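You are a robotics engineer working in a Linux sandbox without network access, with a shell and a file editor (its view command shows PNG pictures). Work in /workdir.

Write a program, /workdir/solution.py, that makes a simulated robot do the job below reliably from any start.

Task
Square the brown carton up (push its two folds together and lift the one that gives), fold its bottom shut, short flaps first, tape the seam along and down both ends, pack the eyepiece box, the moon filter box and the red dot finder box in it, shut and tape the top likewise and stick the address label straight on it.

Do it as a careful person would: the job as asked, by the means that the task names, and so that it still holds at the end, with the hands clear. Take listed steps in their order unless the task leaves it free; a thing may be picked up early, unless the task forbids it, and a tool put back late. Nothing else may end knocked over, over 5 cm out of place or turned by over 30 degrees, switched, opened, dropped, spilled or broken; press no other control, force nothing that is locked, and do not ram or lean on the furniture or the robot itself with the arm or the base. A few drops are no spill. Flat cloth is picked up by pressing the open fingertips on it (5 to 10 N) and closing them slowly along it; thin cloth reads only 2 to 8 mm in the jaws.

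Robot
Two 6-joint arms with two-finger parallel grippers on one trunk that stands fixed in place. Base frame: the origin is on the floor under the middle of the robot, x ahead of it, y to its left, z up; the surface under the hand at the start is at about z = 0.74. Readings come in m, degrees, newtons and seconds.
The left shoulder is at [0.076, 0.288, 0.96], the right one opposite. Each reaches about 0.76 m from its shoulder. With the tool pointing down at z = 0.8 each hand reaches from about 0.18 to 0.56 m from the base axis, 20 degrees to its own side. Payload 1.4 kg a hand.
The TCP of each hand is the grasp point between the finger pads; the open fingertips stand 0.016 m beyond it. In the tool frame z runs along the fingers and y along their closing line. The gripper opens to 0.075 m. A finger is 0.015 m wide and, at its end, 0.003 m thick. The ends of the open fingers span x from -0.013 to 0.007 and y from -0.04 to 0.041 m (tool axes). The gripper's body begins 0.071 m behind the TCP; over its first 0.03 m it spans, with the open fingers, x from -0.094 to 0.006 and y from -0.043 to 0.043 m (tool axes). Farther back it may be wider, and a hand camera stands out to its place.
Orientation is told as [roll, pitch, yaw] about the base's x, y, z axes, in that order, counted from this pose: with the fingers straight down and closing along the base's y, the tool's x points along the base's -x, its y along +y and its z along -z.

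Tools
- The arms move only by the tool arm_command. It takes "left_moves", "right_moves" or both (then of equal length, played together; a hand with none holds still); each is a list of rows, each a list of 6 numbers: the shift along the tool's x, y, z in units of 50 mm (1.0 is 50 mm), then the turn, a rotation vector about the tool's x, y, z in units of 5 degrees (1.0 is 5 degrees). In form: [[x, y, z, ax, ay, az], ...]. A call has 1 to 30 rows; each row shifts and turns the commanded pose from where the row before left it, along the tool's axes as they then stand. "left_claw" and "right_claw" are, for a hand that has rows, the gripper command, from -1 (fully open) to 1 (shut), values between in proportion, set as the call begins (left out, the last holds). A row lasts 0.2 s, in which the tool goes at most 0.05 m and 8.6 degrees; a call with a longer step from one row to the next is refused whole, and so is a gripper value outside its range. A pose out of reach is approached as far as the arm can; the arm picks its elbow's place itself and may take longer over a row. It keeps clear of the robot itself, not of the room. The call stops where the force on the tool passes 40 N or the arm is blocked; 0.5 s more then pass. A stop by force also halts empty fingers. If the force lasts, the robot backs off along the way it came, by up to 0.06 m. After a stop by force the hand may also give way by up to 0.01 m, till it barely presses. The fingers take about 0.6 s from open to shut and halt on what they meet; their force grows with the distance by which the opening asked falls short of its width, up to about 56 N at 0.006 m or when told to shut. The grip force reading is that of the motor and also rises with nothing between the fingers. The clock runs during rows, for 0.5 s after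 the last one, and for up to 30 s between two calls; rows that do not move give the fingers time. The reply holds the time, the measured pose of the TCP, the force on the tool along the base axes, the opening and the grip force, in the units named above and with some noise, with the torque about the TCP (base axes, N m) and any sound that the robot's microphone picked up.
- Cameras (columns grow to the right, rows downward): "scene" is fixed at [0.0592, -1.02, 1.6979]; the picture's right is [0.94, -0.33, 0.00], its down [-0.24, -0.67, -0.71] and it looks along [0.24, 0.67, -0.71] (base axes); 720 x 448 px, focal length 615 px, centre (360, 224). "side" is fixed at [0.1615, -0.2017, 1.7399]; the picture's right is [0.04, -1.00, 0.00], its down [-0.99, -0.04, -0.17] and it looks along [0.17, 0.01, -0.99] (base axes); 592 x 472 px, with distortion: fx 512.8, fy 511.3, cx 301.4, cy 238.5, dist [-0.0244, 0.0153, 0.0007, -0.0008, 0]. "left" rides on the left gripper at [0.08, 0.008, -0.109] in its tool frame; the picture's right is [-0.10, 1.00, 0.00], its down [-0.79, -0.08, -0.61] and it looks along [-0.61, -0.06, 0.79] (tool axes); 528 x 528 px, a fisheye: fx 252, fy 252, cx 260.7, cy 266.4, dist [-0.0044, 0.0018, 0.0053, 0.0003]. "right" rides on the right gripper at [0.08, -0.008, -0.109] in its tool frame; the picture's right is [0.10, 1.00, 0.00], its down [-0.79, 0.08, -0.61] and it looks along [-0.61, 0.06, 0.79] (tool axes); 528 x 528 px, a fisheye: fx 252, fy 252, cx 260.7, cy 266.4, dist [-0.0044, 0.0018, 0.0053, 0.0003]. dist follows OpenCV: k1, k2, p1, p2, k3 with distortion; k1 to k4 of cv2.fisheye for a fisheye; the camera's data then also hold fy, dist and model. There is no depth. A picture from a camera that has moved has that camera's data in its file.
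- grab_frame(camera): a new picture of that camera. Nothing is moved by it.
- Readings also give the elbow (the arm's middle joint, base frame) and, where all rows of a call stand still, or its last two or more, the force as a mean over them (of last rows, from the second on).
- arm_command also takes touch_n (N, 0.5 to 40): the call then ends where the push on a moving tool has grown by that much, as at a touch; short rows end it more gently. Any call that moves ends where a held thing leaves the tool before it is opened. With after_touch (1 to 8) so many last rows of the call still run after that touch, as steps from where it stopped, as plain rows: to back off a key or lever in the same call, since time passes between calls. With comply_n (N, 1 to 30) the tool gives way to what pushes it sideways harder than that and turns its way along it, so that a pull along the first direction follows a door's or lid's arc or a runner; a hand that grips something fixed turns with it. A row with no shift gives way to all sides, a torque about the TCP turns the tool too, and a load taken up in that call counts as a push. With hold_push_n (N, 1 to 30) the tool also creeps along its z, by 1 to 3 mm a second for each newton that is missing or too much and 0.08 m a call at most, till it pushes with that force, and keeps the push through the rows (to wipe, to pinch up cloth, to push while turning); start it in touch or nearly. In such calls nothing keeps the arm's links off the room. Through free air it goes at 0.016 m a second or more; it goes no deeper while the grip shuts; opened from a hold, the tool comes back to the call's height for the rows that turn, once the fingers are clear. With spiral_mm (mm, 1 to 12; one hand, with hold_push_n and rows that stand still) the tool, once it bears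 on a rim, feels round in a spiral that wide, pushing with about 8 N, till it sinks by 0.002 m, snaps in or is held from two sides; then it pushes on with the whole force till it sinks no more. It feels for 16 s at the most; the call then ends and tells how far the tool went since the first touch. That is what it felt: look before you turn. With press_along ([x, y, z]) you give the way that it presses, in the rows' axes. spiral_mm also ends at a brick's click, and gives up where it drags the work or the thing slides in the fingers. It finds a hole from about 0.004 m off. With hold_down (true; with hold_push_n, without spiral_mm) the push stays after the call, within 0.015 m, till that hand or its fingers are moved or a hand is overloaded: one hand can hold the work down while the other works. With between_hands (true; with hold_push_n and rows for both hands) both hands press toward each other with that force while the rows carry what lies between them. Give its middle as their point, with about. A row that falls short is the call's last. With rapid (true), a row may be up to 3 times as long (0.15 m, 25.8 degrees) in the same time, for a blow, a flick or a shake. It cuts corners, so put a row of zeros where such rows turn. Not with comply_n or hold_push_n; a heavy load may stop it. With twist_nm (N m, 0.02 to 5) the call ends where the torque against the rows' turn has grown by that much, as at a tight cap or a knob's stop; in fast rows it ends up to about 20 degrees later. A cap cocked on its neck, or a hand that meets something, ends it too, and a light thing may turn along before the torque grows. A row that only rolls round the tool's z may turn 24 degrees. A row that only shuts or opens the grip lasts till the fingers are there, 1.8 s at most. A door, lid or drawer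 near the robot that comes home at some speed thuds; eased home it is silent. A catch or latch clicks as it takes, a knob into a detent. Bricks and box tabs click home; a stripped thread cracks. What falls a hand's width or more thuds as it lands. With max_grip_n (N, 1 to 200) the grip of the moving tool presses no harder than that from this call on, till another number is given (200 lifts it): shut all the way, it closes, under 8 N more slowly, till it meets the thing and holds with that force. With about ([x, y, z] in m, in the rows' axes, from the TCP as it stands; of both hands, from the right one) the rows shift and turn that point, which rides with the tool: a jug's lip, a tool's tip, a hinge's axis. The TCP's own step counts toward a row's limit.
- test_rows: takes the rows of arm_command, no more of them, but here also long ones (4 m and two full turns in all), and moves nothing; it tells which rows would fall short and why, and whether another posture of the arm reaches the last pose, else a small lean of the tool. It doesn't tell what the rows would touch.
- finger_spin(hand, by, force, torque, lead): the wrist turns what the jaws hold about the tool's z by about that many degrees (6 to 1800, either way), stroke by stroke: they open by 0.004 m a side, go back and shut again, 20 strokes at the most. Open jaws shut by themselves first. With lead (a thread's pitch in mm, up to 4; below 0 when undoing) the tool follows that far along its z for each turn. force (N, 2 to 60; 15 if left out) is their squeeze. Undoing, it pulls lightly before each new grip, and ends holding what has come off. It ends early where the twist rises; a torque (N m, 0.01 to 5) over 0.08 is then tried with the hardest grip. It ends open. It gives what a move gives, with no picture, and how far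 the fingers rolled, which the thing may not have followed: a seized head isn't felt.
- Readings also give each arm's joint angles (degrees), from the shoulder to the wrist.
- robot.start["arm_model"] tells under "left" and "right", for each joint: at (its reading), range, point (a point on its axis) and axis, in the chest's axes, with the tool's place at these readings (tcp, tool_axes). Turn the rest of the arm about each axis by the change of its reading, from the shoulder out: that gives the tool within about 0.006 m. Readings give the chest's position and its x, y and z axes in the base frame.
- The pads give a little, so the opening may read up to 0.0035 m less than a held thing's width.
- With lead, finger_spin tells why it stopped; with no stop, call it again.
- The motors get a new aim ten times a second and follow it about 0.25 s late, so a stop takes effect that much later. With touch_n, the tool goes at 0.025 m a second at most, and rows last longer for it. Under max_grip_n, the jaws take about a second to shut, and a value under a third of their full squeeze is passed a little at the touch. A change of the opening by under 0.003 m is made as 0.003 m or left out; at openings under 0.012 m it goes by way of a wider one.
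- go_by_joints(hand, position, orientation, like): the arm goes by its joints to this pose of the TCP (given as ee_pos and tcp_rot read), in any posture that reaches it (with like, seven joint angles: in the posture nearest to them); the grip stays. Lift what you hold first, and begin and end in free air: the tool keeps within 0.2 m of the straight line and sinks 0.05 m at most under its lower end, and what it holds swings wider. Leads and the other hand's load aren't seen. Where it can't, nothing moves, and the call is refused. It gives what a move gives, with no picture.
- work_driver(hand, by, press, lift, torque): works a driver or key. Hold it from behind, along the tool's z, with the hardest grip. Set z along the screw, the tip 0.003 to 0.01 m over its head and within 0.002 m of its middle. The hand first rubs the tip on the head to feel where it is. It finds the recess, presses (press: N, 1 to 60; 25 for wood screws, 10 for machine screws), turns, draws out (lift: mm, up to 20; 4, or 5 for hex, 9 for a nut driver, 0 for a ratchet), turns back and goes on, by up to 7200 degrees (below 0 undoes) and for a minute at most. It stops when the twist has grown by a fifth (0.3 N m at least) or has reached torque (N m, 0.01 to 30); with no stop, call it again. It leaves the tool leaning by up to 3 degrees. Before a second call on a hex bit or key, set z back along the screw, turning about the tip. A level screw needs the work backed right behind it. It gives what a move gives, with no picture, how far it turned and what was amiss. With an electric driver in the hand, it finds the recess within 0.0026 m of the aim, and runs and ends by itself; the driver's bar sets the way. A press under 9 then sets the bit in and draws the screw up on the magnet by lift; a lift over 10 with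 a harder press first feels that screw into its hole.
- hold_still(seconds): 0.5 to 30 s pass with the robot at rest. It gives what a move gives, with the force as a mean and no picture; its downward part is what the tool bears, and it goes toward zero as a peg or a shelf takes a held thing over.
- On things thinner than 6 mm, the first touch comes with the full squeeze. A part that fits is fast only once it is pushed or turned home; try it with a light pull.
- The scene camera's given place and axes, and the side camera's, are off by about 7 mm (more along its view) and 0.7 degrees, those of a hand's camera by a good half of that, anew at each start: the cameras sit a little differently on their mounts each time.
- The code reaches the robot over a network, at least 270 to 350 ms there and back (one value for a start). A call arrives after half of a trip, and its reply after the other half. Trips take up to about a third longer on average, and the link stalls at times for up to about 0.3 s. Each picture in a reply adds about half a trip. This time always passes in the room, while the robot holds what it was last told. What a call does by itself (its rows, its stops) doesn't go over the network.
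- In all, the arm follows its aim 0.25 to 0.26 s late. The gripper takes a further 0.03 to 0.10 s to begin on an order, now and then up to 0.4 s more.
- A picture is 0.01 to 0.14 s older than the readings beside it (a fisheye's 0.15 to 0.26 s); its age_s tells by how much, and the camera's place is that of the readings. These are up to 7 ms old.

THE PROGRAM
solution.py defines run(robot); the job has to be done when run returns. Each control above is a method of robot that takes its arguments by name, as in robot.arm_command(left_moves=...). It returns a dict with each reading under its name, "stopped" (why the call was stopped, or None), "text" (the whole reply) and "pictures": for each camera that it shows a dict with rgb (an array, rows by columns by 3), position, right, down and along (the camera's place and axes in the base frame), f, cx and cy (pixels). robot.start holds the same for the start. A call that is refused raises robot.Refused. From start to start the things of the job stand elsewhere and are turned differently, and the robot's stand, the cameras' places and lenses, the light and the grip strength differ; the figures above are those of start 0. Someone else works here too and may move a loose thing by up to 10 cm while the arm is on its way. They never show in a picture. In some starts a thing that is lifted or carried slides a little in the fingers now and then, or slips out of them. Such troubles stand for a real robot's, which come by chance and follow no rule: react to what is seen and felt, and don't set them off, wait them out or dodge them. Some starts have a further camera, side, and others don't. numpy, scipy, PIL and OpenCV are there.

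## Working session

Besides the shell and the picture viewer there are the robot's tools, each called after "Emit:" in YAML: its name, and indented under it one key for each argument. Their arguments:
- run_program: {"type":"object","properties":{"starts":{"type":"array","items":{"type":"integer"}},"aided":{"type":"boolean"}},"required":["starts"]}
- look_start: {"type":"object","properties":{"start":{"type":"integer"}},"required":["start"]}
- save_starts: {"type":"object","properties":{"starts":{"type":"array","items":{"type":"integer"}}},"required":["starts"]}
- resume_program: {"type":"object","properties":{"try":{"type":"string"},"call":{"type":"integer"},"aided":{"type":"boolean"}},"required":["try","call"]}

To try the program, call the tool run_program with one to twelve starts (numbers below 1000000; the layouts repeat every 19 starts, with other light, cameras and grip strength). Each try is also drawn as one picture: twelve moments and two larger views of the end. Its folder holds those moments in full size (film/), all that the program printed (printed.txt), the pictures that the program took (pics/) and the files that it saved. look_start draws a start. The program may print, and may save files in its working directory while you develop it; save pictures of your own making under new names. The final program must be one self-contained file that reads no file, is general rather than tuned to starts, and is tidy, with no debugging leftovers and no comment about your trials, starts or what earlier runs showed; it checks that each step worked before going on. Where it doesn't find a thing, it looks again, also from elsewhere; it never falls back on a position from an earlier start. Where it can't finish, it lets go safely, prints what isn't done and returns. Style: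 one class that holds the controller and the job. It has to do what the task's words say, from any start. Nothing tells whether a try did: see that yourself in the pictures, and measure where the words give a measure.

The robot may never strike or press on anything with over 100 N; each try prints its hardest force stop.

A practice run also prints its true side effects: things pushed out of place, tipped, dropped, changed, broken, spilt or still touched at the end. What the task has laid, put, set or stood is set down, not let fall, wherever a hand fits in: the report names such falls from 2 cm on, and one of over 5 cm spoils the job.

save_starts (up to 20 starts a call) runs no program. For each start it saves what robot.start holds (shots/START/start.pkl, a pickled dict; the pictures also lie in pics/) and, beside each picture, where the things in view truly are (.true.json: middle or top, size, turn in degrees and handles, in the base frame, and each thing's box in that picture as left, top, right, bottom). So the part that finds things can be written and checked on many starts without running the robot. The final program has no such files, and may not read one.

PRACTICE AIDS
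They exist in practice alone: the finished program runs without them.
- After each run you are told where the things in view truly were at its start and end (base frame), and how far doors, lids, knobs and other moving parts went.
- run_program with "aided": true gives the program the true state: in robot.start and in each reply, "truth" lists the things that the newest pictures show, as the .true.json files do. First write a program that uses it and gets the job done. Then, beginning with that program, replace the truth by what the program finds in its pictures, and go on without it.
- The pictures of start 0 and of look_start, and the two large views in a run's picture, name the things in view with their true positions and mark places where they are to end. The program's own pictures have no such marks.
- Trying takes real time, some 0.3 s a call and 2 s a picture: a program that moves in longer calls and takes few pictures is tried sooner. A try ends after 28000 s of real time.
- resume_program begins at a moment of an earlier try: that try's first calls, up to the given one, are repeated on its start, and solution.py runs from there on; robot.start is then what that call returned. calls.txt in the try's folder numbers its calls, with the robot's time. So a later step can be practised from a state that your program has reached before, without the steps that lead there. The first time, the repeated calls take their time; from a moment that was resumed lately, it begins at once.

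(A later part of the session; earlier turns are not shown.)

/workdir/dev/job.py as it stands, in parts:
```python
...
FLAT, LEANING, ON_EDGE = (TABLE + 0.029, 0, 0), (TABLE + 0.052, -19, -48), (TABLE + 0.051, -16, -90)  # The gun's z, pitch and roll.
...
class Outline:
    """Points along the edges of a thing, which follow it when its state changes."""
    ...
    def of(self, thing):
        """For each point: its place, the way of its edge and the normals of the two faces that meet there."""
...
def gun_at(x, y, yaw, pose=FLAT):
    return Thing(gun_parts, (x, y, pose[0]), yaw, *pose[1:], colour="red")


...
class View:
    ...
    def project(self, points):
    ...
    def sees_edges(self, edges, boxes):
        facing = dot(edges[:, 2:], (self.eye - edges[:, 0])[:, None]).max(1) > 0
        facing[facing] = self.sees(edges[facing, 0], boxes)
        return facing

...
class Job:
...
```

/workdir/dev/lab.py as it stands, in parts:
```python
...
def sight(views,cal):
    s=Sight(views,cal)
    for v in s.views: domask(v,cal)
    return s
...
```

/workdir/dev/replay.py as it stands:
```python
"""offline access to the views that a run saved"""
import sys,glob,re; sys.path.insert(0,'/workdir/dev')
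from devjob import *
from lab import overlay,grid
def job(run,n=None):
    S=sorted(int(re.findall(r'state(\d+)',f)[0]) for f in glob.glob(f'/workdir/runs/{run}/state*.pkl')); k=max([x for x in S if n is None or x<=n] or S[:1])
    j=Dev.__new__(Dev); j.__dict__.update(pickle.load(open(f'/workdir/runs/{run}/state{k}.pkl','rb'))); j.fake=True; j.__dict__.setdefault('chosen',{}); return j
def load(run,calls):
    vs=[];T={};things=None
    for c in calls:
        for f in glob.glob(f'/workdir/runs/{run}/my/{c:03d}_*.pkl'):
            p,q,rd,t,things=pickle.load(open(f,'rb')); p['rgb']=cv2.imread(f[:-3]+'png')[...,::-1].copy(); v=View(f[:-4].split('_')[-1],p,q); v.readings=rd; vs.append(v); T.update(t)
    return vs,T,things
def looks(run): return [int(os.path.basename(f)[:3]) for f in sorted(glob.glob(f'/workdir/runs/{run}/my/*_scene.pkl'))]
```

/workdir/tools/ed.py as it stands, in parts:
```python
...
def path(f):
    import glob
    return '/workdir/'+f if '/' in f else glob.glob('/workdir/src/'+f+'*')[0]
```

Emit:
run_program:
  starts: [2,3,4,7,14,11]
  aided: true

```text
start 2: the program ran to its end; ended at 215 s after 84 calls; force stops 0; side effects: none; picture: runs/085_start2/film.png
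truly, at the start (base frame, m): brown carton middle [0.363, -0.044, 0.742], turned -88.0 degrees; eyepiece box middle [0.427, 0.162, 0.771], turned 168.0 degrees; brown carton inside top [0.318, -0.045, 0.818], turned -88.0 degrees; moon filter box middle [0.358, 0.176, 0.761], turned 168.0 degrees; red dot finder box middle [0.29, 0.19, 0.769], turned 168.0 degrees; address label middle [0.543, 0.246, 0.815], turned -101.0 degrees; brown carton left wall middle [0.362, -0.014, 0.748], turned to 2.0 degrees (shut 90.0, open 0.0); brown carton left bottom flap middle [0.277, -0.016, 0.748], turned to 0.0 degrees (shut 90.0, open 0.0); brown carton front bottom flap middle [0.274, -0.047, 0.742], turned to 0.0 degrees (shut 90.0, open 0.0); goods board middle [0.358, 0.176, 0.744], turned 168.0 degrees; brown carton back wall middle [0.367, -0.194, 0.751], turned to 178.0 degrees (shut 90.0, open 0.0); brown carton back bottom flap middle [0.278, -0.196, 0.751], turned to 0.0 degrees (shut 90.0, open 0.0); brown carton left top flap middle [0.447, -0.011, 0.748], turned to 0.0 degrees (shut 90.0, open 0.0); brown carton front top flap middle [0.452, -0.041, 0.742], turned to 0.0 degrees (shut 90.0, open 0.0); brown carton right wall middle [0.368, -0.224, 0.744], turned to 2.0 degrees (shut 90.0, open 0.0); brown carton right bottom flap middle [0.283, -0.226, 0.744], turned to -0.0 degrees (shut 90.0, open 0.0)
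truly, at the end (base frame, m): brown carton middle [0.331, -0.032, 0.742], turned -88.0 degrees; eyepiece box middle [0.427, 0.162, 0.771], turned 168.0 degrees; brown carton inside top [0.287, -0.033, 0.818], turned -88.0 degrees; moon filter box middle [0.358, 0.176, 0.761], turned 168.0 degrees; red dot finder box middle [0.29, 0.19, 0.769], turned 168.0 degrees; address label middle [0.543, 0.246, 0.815], turned -101.0 degrees; red tape gun middle [0.658, -0.419, 0.794], turned 114.0 degrees; brown carton right top flap middle [0.421, -0.209, 0.745], turned to 0.3 degrees (shut 90.0, open 0.0); brown carton back top flap middle [0.424, -0.179, 0.751], turned to 0.1 degrees (shut 90.0, open 0.0); carton leaflet middle [0.693, -0.122, 0.873], turned -86.0 degrees; brown carton right wall middle [0.336, -0.212, 0.744], turned to 2.0 degrees (shut 90.0, open 0.0); yellow lead middle [0.563, -0.548, 0.743]; brown carton back wall middle [0.335, -0.181, 0.751], turned to 178.0 degrees (shut 90.0, open 0.0); goods board middle [0.358, 0.176, 0.744], turned 168.0 degrees; yellow plug middle [0.678, -0.516, 0.747], turned -90.0 degrees; brown carton right bottom flap middle [0.251, -0.214, 0.744], turned to 0.2 degrees (shut 90.0, open 0.0)
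truly, parts that move: brown carton left wall turns from 90 (shut) to 0 (open) degrees: 2 at the start, 2 to 2 on the way, 2 at the end; brown carton left bottom flap turns from 90 (shut) to 0 (open) degrees: 0 at the start, 0 to 0 on the way, -0 at the end; brown carton front bottom flap turns from 90 (shut) to 0 (open) degrees: 0 at the start, 0 to 0.3 on the way, 0.3 at the end; brown carton back wall turns from 90 (shut) to 0 (open) degrees: 178 at the start, 178 to 178 on the way, 178 at the end; brown carton back bottom flap turns from 90 (shut) to 0 (open) degrees: 0 at the start, 0 to 0 on the way, 0 at the end; brown carton left top flap turns from 90 (shut) to 0 (open) degrees: 0 at the start, 0 to 0.4 on the way, 0.4 at the end; brown carton front top flap turns from 90 (shut) to 0 (open) degrees: 0 at the start, 0 to 0 on the way, 0 at the end; brown carton right wall turns from 90 (shut) to 0 (open) degrees: 2 at the start, 2 to 2 on the way, 2 at the end
taken 0 47 90
0 50 the gun slipped out of the fingers [0.658, -0.419, 0.794] 114.0 63
   at 50
UNFIN no look 55 face
UNFIN no look 58 face
1 61 the gun was lost from sight [0.658, -0.419, 0.794] 114.0 63
   at 61
UNFIN no look 66 face
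UNFIN no look 69 face
1 72 the gun was lost from sight [0.658, -0.419, 0.794] 114.0 63
   at 72
UNFIN no look 77 face
UNFIN no look 80 face
1 83 the gun was lost from sight [0.658, -0.419, 0.794] 114.0 63
   at 83

start 3: the program ran to its end; ended at 648 s after 294 calls; force stops 0; side effects: none; picture: runs/085_start3/film.png
truly, at the start (base frame, m): brown carton middle [0.39, -0.07, 0.742], turned -90.0 degrees; eyepiece box middle [0.328, 0.115, 0.771], turned 93.0 degrees; brown carton inside top [0.345, -0.07, 0.818], turned -90.0 degrees; moon filter box middle [0.325, 0.185, 0.761], turned 93.0 degrees; red dot finder box middle [0.321, 0.255, 0.769], turned 93.0 degrees; address label middle [0.514, 0.21, 0.815], turned -90.0 degrees; brown carton left bottom flap middle [0.305, -0.04, 0.748], turned to 0.0 degrees (shut 90.0, open 0.0); goods board middle [0.325, 0.185, 0.744], turned 93.0 degrees; brown carton front bottom flap middle [0.301, -0.07, 0.742], turned to 0.0 degrees (shut 90.0, open 0.0); brown carton left wall middle [0.39, -0.04, 0.748], turned to 2.0 degrees (shut 90.0, open 0.0); brown carton back bottom flap middle [0.301, -0.22, 0.751], turned to 0.0 degrees (shut 90.0, open 0.0); brown carton back wall middle [0.39, -0.22, 0.751], turned to 178.0 degrees (shut 90.0, open 0.0); brown carton left top flap middle [0.475, -0.04, 0.748], turned to 0.0 degrees (shut 90.0, open 0.0); label feeder middle [0.54, 0.21, 0.777], turned -90.0 degrees; brown carton front top flap middle [0.479, -0.07, 0.742], turned to 0.0 degrees (shut 90.0, open 0.0); brown carton right bottom flap middle [0.305, -0.25, 0.744], turned to -0.0 degrees (shut 90.0, open 0.0)
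truly, at the end (base frame, m): eyepiece box middle [0.328, 0.115, 0.771], turned 93.0 degrees; brown carton inside top [0.319, -0.023, 0.823], turned -98.0 degrees; moon filter box middle [0.325, 0.185, 0.761], turned 93.0 degrees; red dot finder box middle [0.321, 0.255, 0.769], turned 93.0 degrees; address label middle [0.514, 0.21, 0.815], turned -90.0 degrees; red tape gun middle [0.223, -0.708, 0.781], turned 67.0 degrees; goods board middle [0.325, 0.185, 0.744], turned 93.0 degrees; red lead middle [0.563, -0.673, 0.743]; green lead middle [0.563, -0.798, 0.743]; label feeder middle [0.54, 0.21, 0.777], turned -90.0 degrees; yellow lead middle [0.569, -0.545, 0.743]; brown carton left bottom flap middle [0.283, 0.014, 0.754], turned to 0.0 degrees (shut 90.0, open 0.0); brown carton left wall middle [0.367, 0.003, 0.754], turned to 2.0 degrees (shut 90.0, open 0.0); blue lead middle [0.563, -0.922, 0.743]; brown carton front bottom flap middle [0.275, -0.015, 0.747], turned to 0.4 degrees (shut 90.0, open 0.0); brown carton left top flap middle [0.451, -0.008, 0.753], turned to 0.1 degrees (shut 90.0, open 0.0)
truly, parts that move: brown carton left bottom flap turns from 90 (shut) to 0 (open) degrees: 0 at the start, 0 to 0.3 on the way, 0 at the end; brown carton front bottom flap turns from 90 (shut) to 0 (open) degrees: 0 at the start, 0 to 0.4 on the way, 0.4 at the end; brown carton left wall turns from 90 (shut) to 0 (open) degrees: 2 at the start, 2 to 2 on the way, 2 at the end; brown carton back bottom flap turns from 90 (shut) to 0 (open) degrees: 0 at the start, 0 to 0.3 on the way, 0.3 at the end; brown carton back wall turns from 90 (shut) to 0 (open) degrees: 178 at the start, 178 to 178 on the way, 178 at the end; brown carton left top flap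 turns from 90 (shut) to 0 (open) degrees: 0 at the start, 0 to 0.1 on the way, 0.1 at the end; brown carton front top flap turns from 90 (shut) to 0 (open) degrees: 0 at the start, 0 to 0.4 on the way, 0.2 at the end; brown carton right bottom flap turns from 90 (shut) to 0 (open) degrees: -0 at the start, -0 to 0.3 on the way, 0.1 at the end
taken 0 50 100
0 53 the gun slipped out of the fingers [0.585, -0.349, 0.789] 140.0 90
   at 53
UNFIN salvage 62 585,-349,791 138,-19,-89
UNFIN   to 79 438,-488,769 130,0,0 cpu 2
UNFIN no look 82 face
UNFIN salvage 85 324,-597,791 97,-16,-91
UNFIN   to 102 379,-479,769 10,0,0 cpu 3
taken 1 138 275
1 142 the gun slipped out of the fingers [0.514, -0.285, 0.796] 153.0 92
   at 142
UNFIN salvage 151 510,-275,791 147,-16,-91
UNFIN   to 169 379,-479,769 10,0,0 cpu 1
taken 2 201 403
2 204 the gun slipped out of the fingers [0.588, -0.429, 0.789] 118.0 90
   at 204
UNFIN no look 209 face
UNFIN salvage 212 591,-431,791 114,-17,-89
None 221 the fingers met something beside the gun [0.606, -0.419, 0.794] 110.0 69
   at 221
UNFIN salvage 226 590,-432,791 117,-17,-89
UNFIN   to 243 439,-381,769 170,0,0 cpu 2
None 254 the gun was lost from sight [0.418, -0.472, 0.801] 166.0 90
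   at 254
UNFIN salvage 263 450,-475,791 161,-16,-91
UNFIN   to 280 408,-458,769 130,0,0 cpu 2
UNFIN salvage 287 250,-732,791 -92,-15,-90
None 293 the gun is no longer where it was [0.223, -0.708, 0.781] 67.0 90
   at 293

start 4: the program ran to its end; ended at 487 s after 213 calls; force stops 0; side effects: none; picture: runs/085_start4/film.png
truly, at the start (base frame, m): brown carton middle [0.44, -0.12, 0.742], turned -90.0 degrees; eyepiece box middle [0.439, 0.325, 0.771], turned -99.0 degrees; brown carton inside top [0.395, -0.12, 0.818], turned -90.0 degrees; moon filter box middle [0.428, 0.256, 0.761], turned -99.0 degrees; red dot finder box middle [0.417, 0.187, 0.769], turned -99.0 degrees; address label middle [0.564, 0.16, 0.815], turned -90.0 degrees; brown carton left bottom flap middle [0.355, -0.09, 0.748], turned to 0.0 degrees (shut 90.0, open 0.0); brown carton front bottom flap middle [0.351, -0.12, 0.742], turned to 0.0 degrees (shut 90.0, open 0.0); goods board middle [0.428, 0.256, 0.744], turned -99.0 degrees; brown carton left wall middle [0.44, -0.09, 0.748], turned to 2.0 degrees (shut 90.0, open 0.0); brown carton back bottom flap middle [0.351, -0.27, 0.751], turned to 0.0 degrees (shut 90.0, open 0.0); brown carton right bottom flap middle [0.355, -0.3, 0.744], turned to -0.0 degrees (shut 90.0, open 0.0); brown carton back wall middle [0.44, -0.27, 0.751], turned to 178.0 degrees (shut 90.0, open 0.0); brown carton left top flap middle [0.525, -0.09, 0.748], turned to 0.0 degrees (shut 90.0, open 0.0); brown carton front top flap middle [0.529, -0.12, 0.742], turned to 0.0 degrees (shut 90.0, open 0.0); brown carton right wall middle [0.44, -0.3, 0.744], turned to 2.0 degrees (shut 90.0, open 0.0)
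truly, at the end (base frame, m): eyepiece box middle [0.439, 0.325, 0.771], turned -99.0 degrees; brown carton inside top [0.395, -0.116, 0.819], turned -90.0 degrees; moon filter box middle [0.428, 0.256, 0.761], turned -99.0 degrees; red dot finder box middle [0.417, 0.187, 0.769], turned -99.0 degrees; address label middle [0.564, 0.16, 0.815], turned -90.0 degrees; red tape gun middle [0.396, -0.553, 0.769], turned 126.0 degrees; brown carton right bottom flap middle [0.354, -0.296, 0.744], turned to 0.0 degrees (shut 90.0, open 0.0); brown carton right wall middle [0.439, -0.297, 0.744], turned to 2.0 degrees (shut 90.0, open 0.0); brown carton back bottom flap middle [0.351, -0.266, 0.751], turned to 0.2 degrees (shut 90.0, open 0.0); brown carton back wall middle [0.439, -0.266, 0.751], turned to 178.0 degrees (shut 90.0, open 0.0); brown carton right top flap middle [0.524, -0.297, 0.744], turned to -0.0 degrees (shut 90.0, open 0.0); yellow lead middle [0.613, -0.606, 0.743]; brown carton back top flap middle [0.528, -0.267, 0.751], turned to 0.5 degrees (shut 90.0, open 0.0); goods board middle [0.428, 0.256, 0.744], turned -99.0 degrees; red lead middle [0.613, -0.723, 0.743]; label feeder middle [0.59, 0.16, 0.777], turned -90.0 degrees
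truly, parts that move: brown carton left bottom flap turns from 90 (shut) to 0 (open) degrees: 0 at the start, 0 to 0.2 on the way, 0.2 at the end; brown carton front bottom flap turns from 90 (shut) to 0 (open) degrees: 0 at the start, -0.1 to 0 on the way, -0.1 at the end; brown carton left wall turns from 90 (shut) to 0 (open) degrees: 2 at the start, 2 to 2 on the way, 2 at the end; brown carton back bottom flap turns from 90 (shut) to 0 (open) degrees: 0 at the start, 0 to 0.2 on the way, 0.2 at the end; brown carton right bottom flap turns from 90 (shut) to 0 (open) degrees: -0 at the start, -0 to -0 on the way, 0 at the end; brown carton back wall turns from 90 (shut) to 0 (open) degrees: 178 at the start, 178 to 178 on the way, 178 at the end; brown carton left top flap turns from 90 (shut) to 0 (open) degrees: 0 at the start, 0 to 0 on the way, 0 at the end; brown carton front top flap turns from 90 (shut) to 0 (open) degrees: 0 at the start, 0 to 0.3 on the way, 0.3 at the end
taken 0 48 86
0 51 the gun slipped out of the fingers [0.626, -0.437, 0.789] 135.0 90
   at 51
UNFIN no look 56 face
UNFIN salvage 59 618,-437,793 129,-17,-92
UNFIN   to 78 455,-417,769 150,0,0 cpu 2
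UNFIN salvage 85 420,-514,791 153,-17,-88
UNFIN   to 101 438,-458,769 130,0,0 cpu 2
UNFIN salvage 108 360,-589,792 86,-16,-89
1 113 the gun is no longer where it was [0.363, -0.584, 0.789] 90.0 90
   at 113
UNFIN salvage 118 360,-592,792 88,-16,-89
UNFIN   to 135 438,-458,769 130,0,0 cpu 2
UNFIN salvage 142 371,-574,792 120,-16,-90
1 149 the gun is no longer where it was [0.369, -0.563, 0.789] 127.0 90
   at 149
UNFIN salvage 154 367,-562,790 125,-17,-90
UNFIN   to 172 438,-458,769 130,0,0 cpu 3
UNFIN no look 175 face
UNFIN salvage 178 367,-578,792 95,-16,-90
UNFIN   to 194 438,-458,769 130,0,0 cpu 3
UNFIN salvage 201 364,-554,792 128,-16,-90
1 212 the fingers missed the gun [0.396, -0.553, 0.769] 126.0 0
   at 212

start 7: the program ran to its end; ended at 142 s after 78 calls; force stops 0; side effects: drive yellow lead a was pushed out of place; picture: runs/085_start7/film.png
truly, at the start (base frame, m): brown carton middle [0.497, -0.099, 0.742], turned -75.0 degrees; eyepiece box middle [0.462, 0.297, 0.771], turned -101.0 degrees; brown carton inside top [0.454, -0.111, 0.818], turned -75.0 degrees; moon filter box middle [0.449, 0.228, 0.761], turned -101.0 degrees; red dot finder box middle [0.436, 0.159, 0.769], turned -101.0 degrees; address label middle [0.611, 0.138, 0.815], turned -60.0 degrees; brown carton left bottom flap middle [0.407, -0.092, 0.748], turned to 0.0 degrees (shut 90.0, open 0.0); brown carton front bottom flap middle [0.411, -0.122, 0.742], turned to 0.0 degrees (shut 90.0, open 0.0); brown carton left wall middle [0.489, -0.07, 0.748], turned to 2.0 degrees (shut 90.0, open 0.0); goods board middle [0.449, 0.228, 0.744], turned -101.0 degrees; brown carton back bottom flap middle [0.449, -0.267, 0.751], turned to 0.0 degrees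 (shut 90.0, open 0.0); brown carton right bottom flap middle [0.461, -0.295, 0.744], turned to -0.0 degrees (shut 90.0, open 0.0); brown carton back wall middle [0.535, -0.244, 0.751], turned to 178.0 degrees (shut 90.0, open 0.0); brown carton left top flap middle [0.571, -0.048, 0.748], turned to 0.0 degrees (shut 90.0, open 0.0); brown carton front top flap middle [0.583, -0.076, 0.742], turned to 0.0 degrees (shut 90.0, open 0.0); brown carton right wall middle [0.543, -0.273, 0.744], turned to 2.0 degrees (shut 90.0, open 0.0)
truly, at the end (base frame, m): brown carton middle [0.496, -0.099, 0.742], turned -75.0 degrees; eyepiece box middle [0.462, 0.297, 0.771], turned -101.0 degrees; brown carton inside top [0.453, -0.111, 0.818], turned -75.0 degrees; moon filter box middle [0.449, 0.228, 0.761], turned -101.0 degrees; red dot finder box middle [0.436, 0.159, 0.769], turned -101.0 degrees; address label middle [0.611, 0.138, 0.815], turned -60.0 degrees; yellow lead middle [0.713, -0.657, 0.743]; red tape gun middle [0.781, -0.475, 0.769], turned 132.0 degrees; yellow plug middle [0.823, -0.67, 0.747], turned -110.0 degrees; red lead middle [0.713, -0.773, 0.743]; yellow plug middle [0.827, -0.69, 0.747], turned -95.0 degrees; red plug middle [0.826, -0.741, 0.747], turned -90.0 degrees; brown carton right wall middle [0.543, -0.273, 0.744], turned to 2.0 degrees (shut 90.0, open 0.0); brown carton right top flap middle [0.625, -0.251, 0.745], turned to 0.6 degrees (shut 90.0, open 0.0); brown carton right bottom flap middle [0.461, -0.295, 0.744], turned to 0.0 degrees (shut 90.0, open 0.0); brown carton back wall middle [0.535, -0.244, 0.751], turned to 178.0 degrees (shut 90.0, open 0.0)
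truly, parts that move: brown carton left bottom flap turns from 90 (shut) to 0 (open) degrees: 0 at the start, 0 to 0 on the way, 0 at the end; brown carton front bottom flap turns from 90 (shut) to 0 (open) degrees: 0 at the start, 0 to 0 on the way, 0 at the end; brown carton left wall turns from 90 (shut) to 0 (open) degrees: 2 at the start, 2 to 2 on the way, 2 at the end; brown carton back bottom flap turns from 90 (shut) to 0 (open) degrees: 0 at the start, 0 to 0.1 on the way, 0.1 at the end; brown carton right bottom flap turns from 90 (shut) to 0 (open) degrees: -0 at the start, -0 to -0 on the way, 0 at the end; brown carton back wall turns from 90 (shut) to 0 (open) degrees: 178 at the start, 178 to 178 on the way, 178 at the end; brown carton left top flap turns from 90 (shut) to 0 (open) degrees: 0 at the start, 0 to 0 on the way, 0 at the end; brown carton front top flap turns from 90 (shut) to 0 (open) degrees: 0 at the start, 0 to 0 on the way, 0 at the end
taken 0 56 86
0 59 the gun slipped out of the fingers [0.781, -0.475, 0.769] 132.0 0
   at 59
UNFIN no look 64 face
UNFIN salvage 67 775,-479,769 130,0,0
1 67 there is no place where the hands can get at the work [0.781, -0.475, 0.769] 132.0 0
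   at 67
UNFIN salvage 72 775,-475,769 134,0,0
1 72 there is no place where the hands can get at the work [0.781, -0.475, 0.769] 132.0 0
   at 72
UNFIN salvage 77 775,-474,769 132,0,0
1 77 there is no place where the hands can get at the work [0.781, -0.475, 0.769] 132.0 0
   at 77

start 14: the program crashed; ended at 364 s after 162 calls; force stops 0; side effects: parcel gun is still touched; picture: runs/085_start14/film.png
truly, at the start (base frame, m): brown carton middle [0.34, -0.12, 0.742], turned -90.0 degrees; eyepiece box middle [0.376, 0.163, 0.771], turned 178.0 degrees; brown carton inside top [0.295, -0.12, 0.818], turned -90.0 degrees; moon filter box middle [0.306, 0.165, 0.761], turned 178.0 degrees; red dot finder box middle [0.236, 0.167, 0.769], turned 178.0 degrees; address label middle [0.464, 0.16, 0.815], turned -90.0 degrees; brown carton left wall middle [0.34, -0.09, 0.748], turned to 2.0 degrees (shut 90.0, open 0.0); brown carton left bottom flap middle [0.255, -0.09, 0.748], turned to 0.0 degrees (shut 90.0, open 0.0); brown carton front bottom flap middle [0.251, -0.12, 0.742], turned to 0.0 degrees (shut 90.0, open 0.0); brown carton left top flap middle [0.425, -0.09, 0.748], turned to 0.0 degrees (shut 90.0, open 0.0); brown carton front top flap middle [0.429, -0.12, 0.742], turned to 0.0 degrees (shut 90.0, open 0.0); brown carton back wall middle [0.34, -0.27, 0.751], turned to 178.0 degrees (shut 90.0, open 0.0); brown carton back bottom flap middle [0.251, -0.27, 0.751], turned to 0.0 degrees (shut 90.0, open 0.0); goods board middle [0.306, 0.165, 0.744], turned 178.0 degrees; brown carton back top flap middle [0.429, -0.27, 0.751], turned to 0.0 degrees (shut 90.0, open 0.0); brown carton right wall middle [0.34, -0.3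, 0.744], turned to 2.0 degrees (shut 90.0, open 0.0)
truly, at the end (base frame, m): brown carton middle [0.329, -0.103, 0.742], turned -91.0 degrees; eyepiece box middle [0.376, 0.163, 0.771], turned 178.0 degrees; brown carton inside top [0.285, -0.102, 0.818], turned -91.0 degrees; moon filter box middle [0.306, 0.165, 0.761], turned 178.0 degrees; red dot finder box middle [0.236, 0.167, 0.769], turned 178.0 degrees; address label middle [0.464, 0.16, 0.815], turned -90.0 degrees; red tape gun middle [0.47, -0.319, 0.901], turned 144.0 degrees; brown carton back top flap middle [0.416, -0.254, 0.751], turned to 0.4 degrees (shut 90.0, open 0.0); brown carton right top flap middle [0.412, -0.284, 0.744], turned to -0.0 degrees (shut 90.0, open 0.0); brown carton back wall middle [0.328, -0.253, 0.751], turned to 178.0 degrees (shut 90.0, open 0.0); brown carton right wall middle [0.327, -0.283, 0.744], turned to 2.0 degrees (shut 90.0, open 0.0); brown carton front top flap middle [0.418, -0.104, 0.742], turned to 0.6 degrees (shut 90.0, open 0.0); brown carton right bottom flap middle [0.242, -0.282, 0.744], turned to 0.1 degrees (shut 90.0, open 0.0); brown carton back bottom flap middle [0.239, -0.252, 0.751], turned to 0.3 degrees (shut 90.0, open 0.0); brown carton left top flap middle [0.414, -0.074, 0.748], turned to -0.2 degrees (shut 90.0, open 0.0); carton leaflet middle [0.669, -0.131, 0.873], turned -82.0 degrees
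truly, parts that move: brown carton left wall turns from 90 (shut) to 0 (open) degrees: 2 at the start, 2 to 2 on the way, 2 at the end; brown carton left bottom flap turns from 90 (shut) to 0 (open) degrees: 0 at the start, 0 to 0.3 on the way, 0.3 at the end; brown carton front bottom flap turns from 90 (shut) to 0 (open) degrees: 0 at the start, 0 to 0.3 on the way, 0.3 at the end; brown carton left top flap turns from 90 (shut) to 0 (open) degrees: 0 at the start, -0.4 to 0 on the way, -0.2 at the end; brown carton front top flap turns from 90 (shut) to 0 (open) degrees: 0 at the start, 0 to 0.8 on the way, 0.6 at the end; brown carton back wall turns from 90 (shut) to 0 (open) degrees: 178 at the start, 178 to 178 on the way, 178 at the end; brown carton back bottom flap turns from 90 (shut) to 0 (open) degrees: 0 at the start, 0 to 0.4 on the way, 0.3 at the end; brown carton back top flap turns from 90 (shut) to 0 (open) degrees: 0 at the start, 0 to 0.5 on the way, 0.4 at the end
taken 0 48 92
0 51 the gun slipped out of the fingers [0.574, -0.367, 0.789] 136.0 90
   at 51
UNFIN no look 56 face
UNFIN salvage 59 573,-367,789 133,-18,-89
1 59 there is no place where the hands can get at the work [0.574, -0.367, 0.789] 136.0 90
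   at 59
UNFIN salvage 64 572,-364,789 133,-18,-89
UNFIN   to 81 455,-447,769 150,0,0 cpu 1
UNFIN salvage 88 429,-523,792 165,-16,-91
UNFIN   to 104 455,-447,769 150,0,0 cpu 3
UNFIN salvage 107 462,-452,769 142,0,0
UNFIN   to 124 400,-520,769 50,0,0 cpu 1
taken 1 137 299
1 142 the gun slipped out of the fingers [0.463, -0.294, 0.797] 145.0 91
   at 142
UNFIN salvage 151 464,-289,791 139,-17,-87
2 160 no free way was found for the hands [0.468, -0.312, 0.85] 144.0 98
   at 160
Traceback (most recent call last):
  File "/workdir/dev/devjob.py", line 112, in find
    try: return super().find(name,hand)
                ~~~~~~~~~~~~^^^^^^^^^^^
  File "/workdir/dev/job.py", line 1679, in find
    thing, spread = self.things[name], ON_TABLE + (0, 0, 0.004 * (name in GOODS and len(sides) > 1), 0)
                    ~~~~~~~~~~~^^^^^^
KeyError: 'gun'

During handling of the above exception, another exception occurred:

Traceback (most recent call last):
  File "solution.py", line 18, in run
    try: hang(j,k); break
         ~~~~^^^^^
  File "solution.py", line 5, in hang
    sight=j.find_gun()
  File "/workdir/dev/job.py", line 2295, in find_gun
    sight, gun = self.find("gun", RIGHT), self.things["gun"]
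                 ~~~~~~~~~^^^^^^^^^^^^^^
  File "/workdir/dev/devjob.py", line 113, in find
    finally: s.cmp('find',name); s.save()
             ~~~~~^^^^^^^^^^^^^
  File "/workdir/dev/devjob.py", line 127, in cmp
    t=s.things[name]; T=s.T.get({'gun':'red tape gun','feeder':'address label'}.get(name,name))
      ~~~~~~~~^^^^^^
KeyError: 'gun'

start 11: the program ran to its end; ended at 233 s after 92 calls; force stops 0; side effects: none; picture: runs/085_start11/film.png
truly, at the start (base frame, m): eyepiece box middle [0.49, 0.174, 0.771], turned 156.0 degrees; brown carton inside top [0.487, -0.081, 0.818], turned -95.0 degrees; moon filter box middle [0.426, 0.203, 0.761], turned 156.0 degrees; red dot finder box middle [0.362, 0.232, 0.769], turned 156.0 degrees; address label middle [0.611, 0.18, 0.815], turned -111.0 degrees; goods board middle [0.426, 0.203, 0.744], turned 156.0 degrees; brown carton front bottom flap middle [0.443, -0.077, 0.742], turned to 0.0 degrees (shut 90.0, open 0.0); brown carton left bottom flap middle [0.449, -0.047, 0.748], turned to 0.0 degrees (shut 90.0, open 0.0); brown carton back bottom flap middle [0.431, -0.227, 0.751], turned to 0.0 degrees (shut 90.0, open 0.0); brown carton right bottom flap middle [0.432, -0.257, 0.744], turned to -0.0 degrees (shut 90.0, open 0.0); brown carton left wall middle [0.534, -0.054, 0.748], turned to 2.0 degrees (shut 90.0, open 0.0); brown carton back wall middle [0.519, -0.234, 0.751], turned to 178.0 degrees (shut 90.0, open 0.0); brown carton right wall middle [0.517, -0.264, 0.744], turned to 2.0 degrees (shut 90.0, open 0.0); label feeder middle [0.635, 0.171, 0.777], turned -111.0 degrees
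truly, at the end (base frame, m): brown carton middle [0.531, -0.079, 0.742], turned -95.0 degrees; eyepiece box middle [0.49, 0.174, 0.771], turned 156.0 degrees; brown carton inside top [0.486, -0.075, 0.818], turned -95.0 degrees; moon filter box middle [0.426, 0.203, 0.761], turned 156.0 degrees; red dot finder box middle [0.362, 0.232, 0.769], turned 156.0 degrees; address label middle [0.611, 0.18, 0.815], turned -111.0 degrees; red tape gun middle [0.644, -0.415, 0.789], turned 151.0 degrees; yellow lead middle [0.663, -0.648, 0.743]; brown carton right wall middle [0.515, -0.258, 0.744], turned to 2.0 degrees (shut 90.0, open 0.0); yellow plug middle [0.778, -0.616, 0.747], turned -90.0 degrees; red lead middle [0.663, -0.773, 0.743]; brown carton right bottom flap middle [0.43, -0.25, 0.744], turned to 0.1 degrees (shut 90.0, open 0.0); yellow plug middle [0.778, -0.68, 0.747], turned -90.0 degrees; brown carton back wall middle [0.517, -0.228, 0.751], turned to 178.0 degrees (shut 90.0, open 0.0); brown carton back top flap middle [0.606, -0.236, 0.751], turned to 0.2 degrees (shut 90.0, open 0.0); goods board middle [0.426, 0.203, 0.744], turned 156.0 degrees
truly, parts that move: brown carton front bottom flap turns from 90 (shut) to 0 (open) degrees: 0 at the start, 0 to 0 on the way, 0 at the end; brown carton left bottom flap turns from 90 (shut) to 0 (open) degrees: 0 at the start, 0 to 0.2 on the way, 0.2 at the end; brown carton back bottom flap turns from 90 (shut) to 0 (open) degrees: 0 at the start, 0 to 0.2 on the way, 0.2 at the end; brown carton right bottom flap turns from 90 (shut) to 0 (open) degrees: -0 at the start, -0 to 0.1 on the way, 0.1 at the end; brown carton left wall turns from 90 (shut) to 0 (open) degrees: 2 at the start, 2 to 2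 on the way, 2 at the end; brown carton back wall turns from 90 (shut) to 0 (open) degrees: 178 at the start, 178 to 178 on the way, 178 at the end; brown carton right wall turns from 90 (shut) to 0 (open) degrees: 2 at the start, 2 to 2 on the way, 2 at the end; brown carton right top flap turns from 90 (shut) to 0 (open) degrees: -0 at the start, -0 to 0.2 on the way, 0.2 at the end
taken 0 49 91
0 52 the gun slipped out of the fingers [0.644, -0.415, 0.789] 151.0 90
   at 52
UNFIN no look 57 face
UNFIN no look 60 face
UNFIN salvage 63 628,-412,791 143,-17,-90
1 69 the gun is no longer where it was [0.644, -0.415, 0.789] 151.0 90
   at 69
UNFIN no look 74 face
UNFIN no look 77 face
1 80 the gun was lost from sight [0.644, -0.415, 0.789] 151.0 90
   at 80
UNFIN no look 85 face
UNFIN no look 88 face
1 91 the gun was lost from sight [0.644, -0.415, 0.789] 151.0 90
   at 91
```

```bash
cd /workdir; for s in 2 3 4 11 14; do echo "== $s"; grep -E "^  (find|stayed) |salvage|take r" runs/085_start$s/trace.txt | grep -v "take l" | cut -c1-110 | sed -E 's/ +/ /g' | tail -n +5 | head -32; done
```

```text
== 2
 39 take r3.1/t10a-180c-0
 stayed True 43 gun sc62 at 366,-445,769 y36 err -1,3,0 y1.5 aim 6,-0 y-1
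 find 61 gun sc17 at 545,-321,769 y36 err -113,98,-25 y-78.5
 find 72 gun sc14 at 545,-321,769 y36 err -113,98,-25 y-78.5
 find 83 gun sc14 at 545,-321,769 y36 err -113,98,-25 y-78.5
== 3
 41 take r0.3/t10a-180c-0
 stayed True 45 gun sc62 at 421,-406,769 y66 err 1,1,-2 y0.5 aim 2,0 y-0
 find 62 gun sc51 at 585,-349,791 y138 err -0,0,2 y-1.9
UNFIN salvage 62 585,-349,791 138,-19,-89
 63 take r8.2/t90a-60c30
 stayed True 68 gun sc41 at 585,-349,791 y138 err -0,0,2 y-1.9 aim -15,15 y2
 find 85 gun sc62 at 324,-597,791 y97 err 7,-0,2 y-0.7
UNFIN salvage 85 324,-597,791 97,-16,-91
 86 take r6.0/t90a-90c-0
 stayed True 91 gun sc53 at 324,-597,791 y97 err 7,-0,2 y-0.7 aim -5,16 y1
 find 105 gun sc69 at 366,-498,769 y7 err 6,2,-1 y0.2
 106 take r2.7/t0a-180c180
 stayed True 112 gun sc71 at 366,-498,769 y7 err 6,2,-1 y0.2 aim -2,-0 y0
 find 127 gun sc65 at 427,-408,769 y65 err 1,2,0 y0.1
 128 take r0.3/t10a-180c-0
 stayed True 133 gun sc77 at 427,-408,769 y65 err 1,2,0 y0.1 aim 2,-0 y-0
 find 151 gun sc47 at 510,-275,791 y147 err -4,10,-5 y-5.6
UNFIN salvage 151 510,-275,791 147,-16,-91
 152 take r8.5/t90a-90c-0
 stayed True 157 gun sc49 at 510,-275,791 y147 err -4,10,-5 y-5.6 aim -4,-2 y3
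 find 172 gun sc65 at 363,-502,769 y-2 err 6,3,-2 y0.2
 173 take r2.5/t0a-180c180
 stayed True 178 gun sc66 at 363,-502,769 y-2 err 6,3,-2 y0.2 aim -3,-0 y0
 find 191 gun sc63 at 426,-408,769 y65 err 2,1,0 y0.3
 192 take r0.2/t10a-180c-0
 stayed True 197 gun sc75 at 426,-408,769 y65 err 2,1,0 y0.3 aim 1,0 y-0
 find 212 gun sc42 at 591,-431,791 y114 err 3,-2,2 y-3.8
UNFIN salvage 212 591,-431,791 114,-17,-89
 213 take r7.8/t90a-75c15
 stayed True 219 gun sc48 at 591,-431,791 y114 err 3,-3,2 y-4.8 aim -7,14 y4
 find 226 gun sc45 at 590,-432,791 y117 err 4,-2,2 y-4.7
UNFIN salvage 226 590,-432,791 117,-17,-89
== 4
 40 take r2.5/t10a-180c-0
 stayed True 44 gun sc55 at 449,-456,769 y76 err -3,1,-2 y0.9 aim 2,1 y0
 find 59 gun sc45 at 618,-437,793 y129 err -8,-0,4 y-5.9
UNFIN salvage 59 618,-437,793 129,-17,-92
 60 take r9.6/t90a-60c30
 stayed True 66 gun sc44 at 618,-437,793 y129 err -8,-0,4 y-5.9 aim 2,6 y4
 find 85 gun sc45 at 420,-514,791 y153 err 0,-4,2 y-5.1
UNFIN salvage 85 420,-514,791 153,-17,-88
 86 take r8.1/t90a-60c30
 stayed True 90 gun sc47 at 420,-514,791 y153 err 0,-4,2 y-5.1 aim -7,8 y4
 find 108 gun sc45 at 360,-589,792 y86 err -3,-5,3 y-4.1
UNFIN salvage 108 360,-589,792 86,-16,-89
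 109 take r7.7/t90a-60c30
 stayed False 113 gun sc21 at 360,-589,792 y86 err -3,-5,3 y-4.1 aim 5,39 y5
 find 118 gun sc44 at 360,-592,792 y88 err -3,-8,3 y-2.1
UNFIN salvage 118 360,-592,792 88,-16,-89
 119 take r7.5/t90a-60c30
 stayed True 124 gun sc23 at 360,-592,792 y88 err -3,-8,3 y-2.1 aim 7,12 y-1
 find 142 gun sc40 at 371,-574,792 y120 err 2,-11,3 y-7.0
UNFIN salvage 142 371,-574,792 120,-16,-90
 143 take r7.9/t90a-60c30
 stayed False 149 gun sc42 at 371,-574,792 y120 err 2,-11,3 y-7.0 aim -18,28 y8
 find 154 gun sc54 at 367,-562,790 y125 err -2,1,1 y-2.1
UNFIN salvage 154 367,-562,790 125,-17,-90
 155 take r7.7/t90a-60c30
 stayed True 160 gun sc41 at 367,-562,790 y125 err -2,1,1 y-2.1 aim 1,1 y3
 find 178 gun sc67 at 367,-578,792 y95 err -0,-2,3 y1.0
UNFIN salvage 178 367,-578,792 95,-16,-90
 179 take r7.5/t90a-60c30
 stayed True 184 gun sc16 at 367,-578,792 y95 err -0,-2,3 y1.0 aim 14,28 y-8
 find 201 gun sc42 at 364,-554,792 y128 err -8,5,3 y-3.1
UNFIN salvage 201 364,-554,792 128,-16,-90
== 11
 41 take r0.3/t10a-180c-0
 stayed True 45 gun sc70 at 488,-485,769 y65 err -7,-1,0 y-0.1 aim 2,1 y0
 find 63 gun sc31 at 628,-412,791 y143 err -16,3,2 y-7.8
UNFIN salvage 63 628,-412,791 143,-17,-90
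 64 take r10.0/t90a-60c30
 stayed False 69 gun sc29 at 628,-412,791 y143 err -16,3,2 y-7.8 aim 0,6 y7
 find 80 gun sc28 at 628,-412,791 y143 err -16,3,2 y-7.8
 find 91 gun sc28 at 628,-412,791 y143 err -16,3,2 y-7.8
== 14
 40 take r3.2/t10a-180c-0
 stayed True 44 gun sc54 at 314,-456,769 y36 err 1,4,0 y0.6 aim 1,-0 y-0
 find 59 gun sc54 at 573,-367,789 y133 err -1,0,0 y-3.2
UNFIN salvage 59 573,-367,789 133,-18,-89
 find 64 gun sc36 at 572,-364,789 y133 err -2,3,0 y-2.5
UNFIN salvage 64 572,-364,789 133,-18,-89
 65 take r15.6/t90a-60c30
 stayed True 69 gun sc48 at 572,-364,789 y133 err -2,3,0 y-2.5 aim 0,-1 y0
 find 88 gun sc36 at 429,-523,792 y165 err 4,2,2 y0.2
UNFIN salvage 88 429,-523,792 165,-16,-91
 89 take r4.7/t90a-75c15
 stayed True 93 gun sc46 at 429,-523,792 y165 err 4,2,2 y0.2 aim -19,3 y-0
 find 107 gun sc23 at 462,-452,769 y142 err -1,2,-3 y-0.4
UNFIN salvage 107 462,-452,769 142,0,0
 108 take r1.0/t15a-0c-0
 stayed True 112 gun sc60 at 462,-452,769 y142 err -1,2,-3 y-0.4 aim 2,1 y-1
 find 127 gun sc32 at 393,-525,769 y50 err 3,0,0 y0.1
 128 take r0.4/t10a-180c-0
 stayed True 133 gun sc76 at 393,-525,769 y50 err 3,0,0 y0.1 aim 2,1 y0
 find 151 gun sc53 at 464,-289,791 y139 err 1,5,-6 y-6.5
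UNFIN salvage 151 464,-289,791 139,-17,-87
 152 take r8.4/t90a-90c-0
 stayed True 156 gun sc45 at 464,-289,791 y139 err 1,5,-6 y-6.5 aim -6,-1 y4
```

```bash
cd /workdir && grep -n "def overlay" -A14 dev/lab.py; grep -n "def grid" -A8 dev/lab.py; cat > /tmp/ov.py <<'E'
import sys; sys.path.insert(0,'/workdir/dev')
from replay import *
ims=[]
for run,n in (('085_start4',113),('085_start4',149),('085_start3',68),('085_start11',69),('085_start11',63),('085_start2',61)):
    vs,T,things=load(run,[n-2,n-1,n]); j=job(run,n); j.things=things; s=Job.sight(j,vs); t=T['red tape gun']
    g=gun_at(*t['centre'][:2],t['yaw'],ON_EDGE); v=([v for v in s.views if v.name=='right']+s.views)[0]
    im=cv2.resize(v.rgb,None,fx=2,fy=2); e=Outline(g,.004).of(g); p=v.project(e[v.sees_edges(e,g.boxes),0])*2
    for q in p: cv2.circle(im,(int(q[0]),int(q[1])),1,(0,255,0),-1)
    c=np.clip(v.project(g.centre)*2,280,np.array(im.shape[1::-1])-280).astype(int); ims.append(im[c[1]-280:c[1]+280,c[0]-280:c[0]+280])
cv2.imwrite('/tmp/v.png',np.vstack([np.hstack(ims[:3]),np.hstack(ims[3:])])[...,::-1])
E
python /tmp/ov.py
```

```text
15:def overlay(v,things,k=1.5,col=(0,255,255),about=None,half=None,H=400,gam=1):
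16-    im=np.uint8(255*(v.rgb[...,::-1]/255.)**gam); im[v.free==0]//=2; M=np.array([[k,0,k/2-.5],[0,k,k/2-.5]]); size=(int(im.shape[1]*k),int(im.shape[0]*k))
17-    if about is not None: u,w=v.project(about); k=H/2/(half*v.focus[0]/norm(about-v.eye)); M=np.array([[k,0,H/2-k*u],[0,k,H/2-k*w]]); size=(H,H)
18-    im=cv2.warpAffine(im,M,size,flags=cv2.INTER_CUBIC); bx=[b for t in things for b in t.boxes]
19-    for t in things:
20-        e=Outline(t,.004).of(t)
21-        for u,w in v.project(e[v.sees_edges(e,bx),0])@M[:,:2].T+M[:,2]: cv2.circle(im,(int(u*4),int(w*4)),2,col,-1,cv2.LINE_AA,2)
22-    return im
23-def grid(ims,cols,f='/workdir/v/m.png'):
24-    H=max(i.shape[0] for i in ims); ims=[np.pad(i,((0,H-i.shape[0]),(0,0),(0,0))) for i in ims]
25-    rows=[np.hstack(ims[i:i+cols]) for i in range(0,len(ims),cols)]; W=max(r.shape[1] for r in rows); cv2.imwrite(f,np.vstack([np.pad(r,((0,0),(0,W-r.shape[1]),(0,0))) for r in rows]))
26-def truth_things(T):
27-    o={}
28-    for k in GOODS:
29-        if k in T: o[k]=Thing(solid,T[k]["centre"],T[k]["yaw"],shape=GOODS[k][0],colour=GOODS[k][1])
23:def grid(ims,cols,f='/workdir/v/m.png'):
24-    H=max(i.shape[0] for i in ims); ims=[np.pad(i,((0,H-i.shape[0]),(0,0),(0,0))) for i in ims]
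25-    rows=[np.hstack(ims[i:i+cols]) for i in range(0,len(ims),cols)]; W=max(r.shape[1] for r in rows); cv2.imwrite(f,np.vstack([np.pad(r,((0,0),(0,W-r.shape[1]),(0,0))) for r in rows]))
26-def truth_things(T):
27-    o={}
28-    for k in GOODS:
29-        if k in T: o[k]=Thing(solid,T[k]["centre"],T[k]["yaw"],shape=GOODS[k][0],colour=GOODS[k][1])
30-    if 'goods board' in T: o['board']=Thing(solid,T["goods board"]["centre"],T["goods board"]["yaw"],shape=BOARD)
31-    if 'red tape gun' in T: o['gun']=Thing(gun_parts,T['red tape gun']['centre'],T['red tape gun']['yaw'])
```

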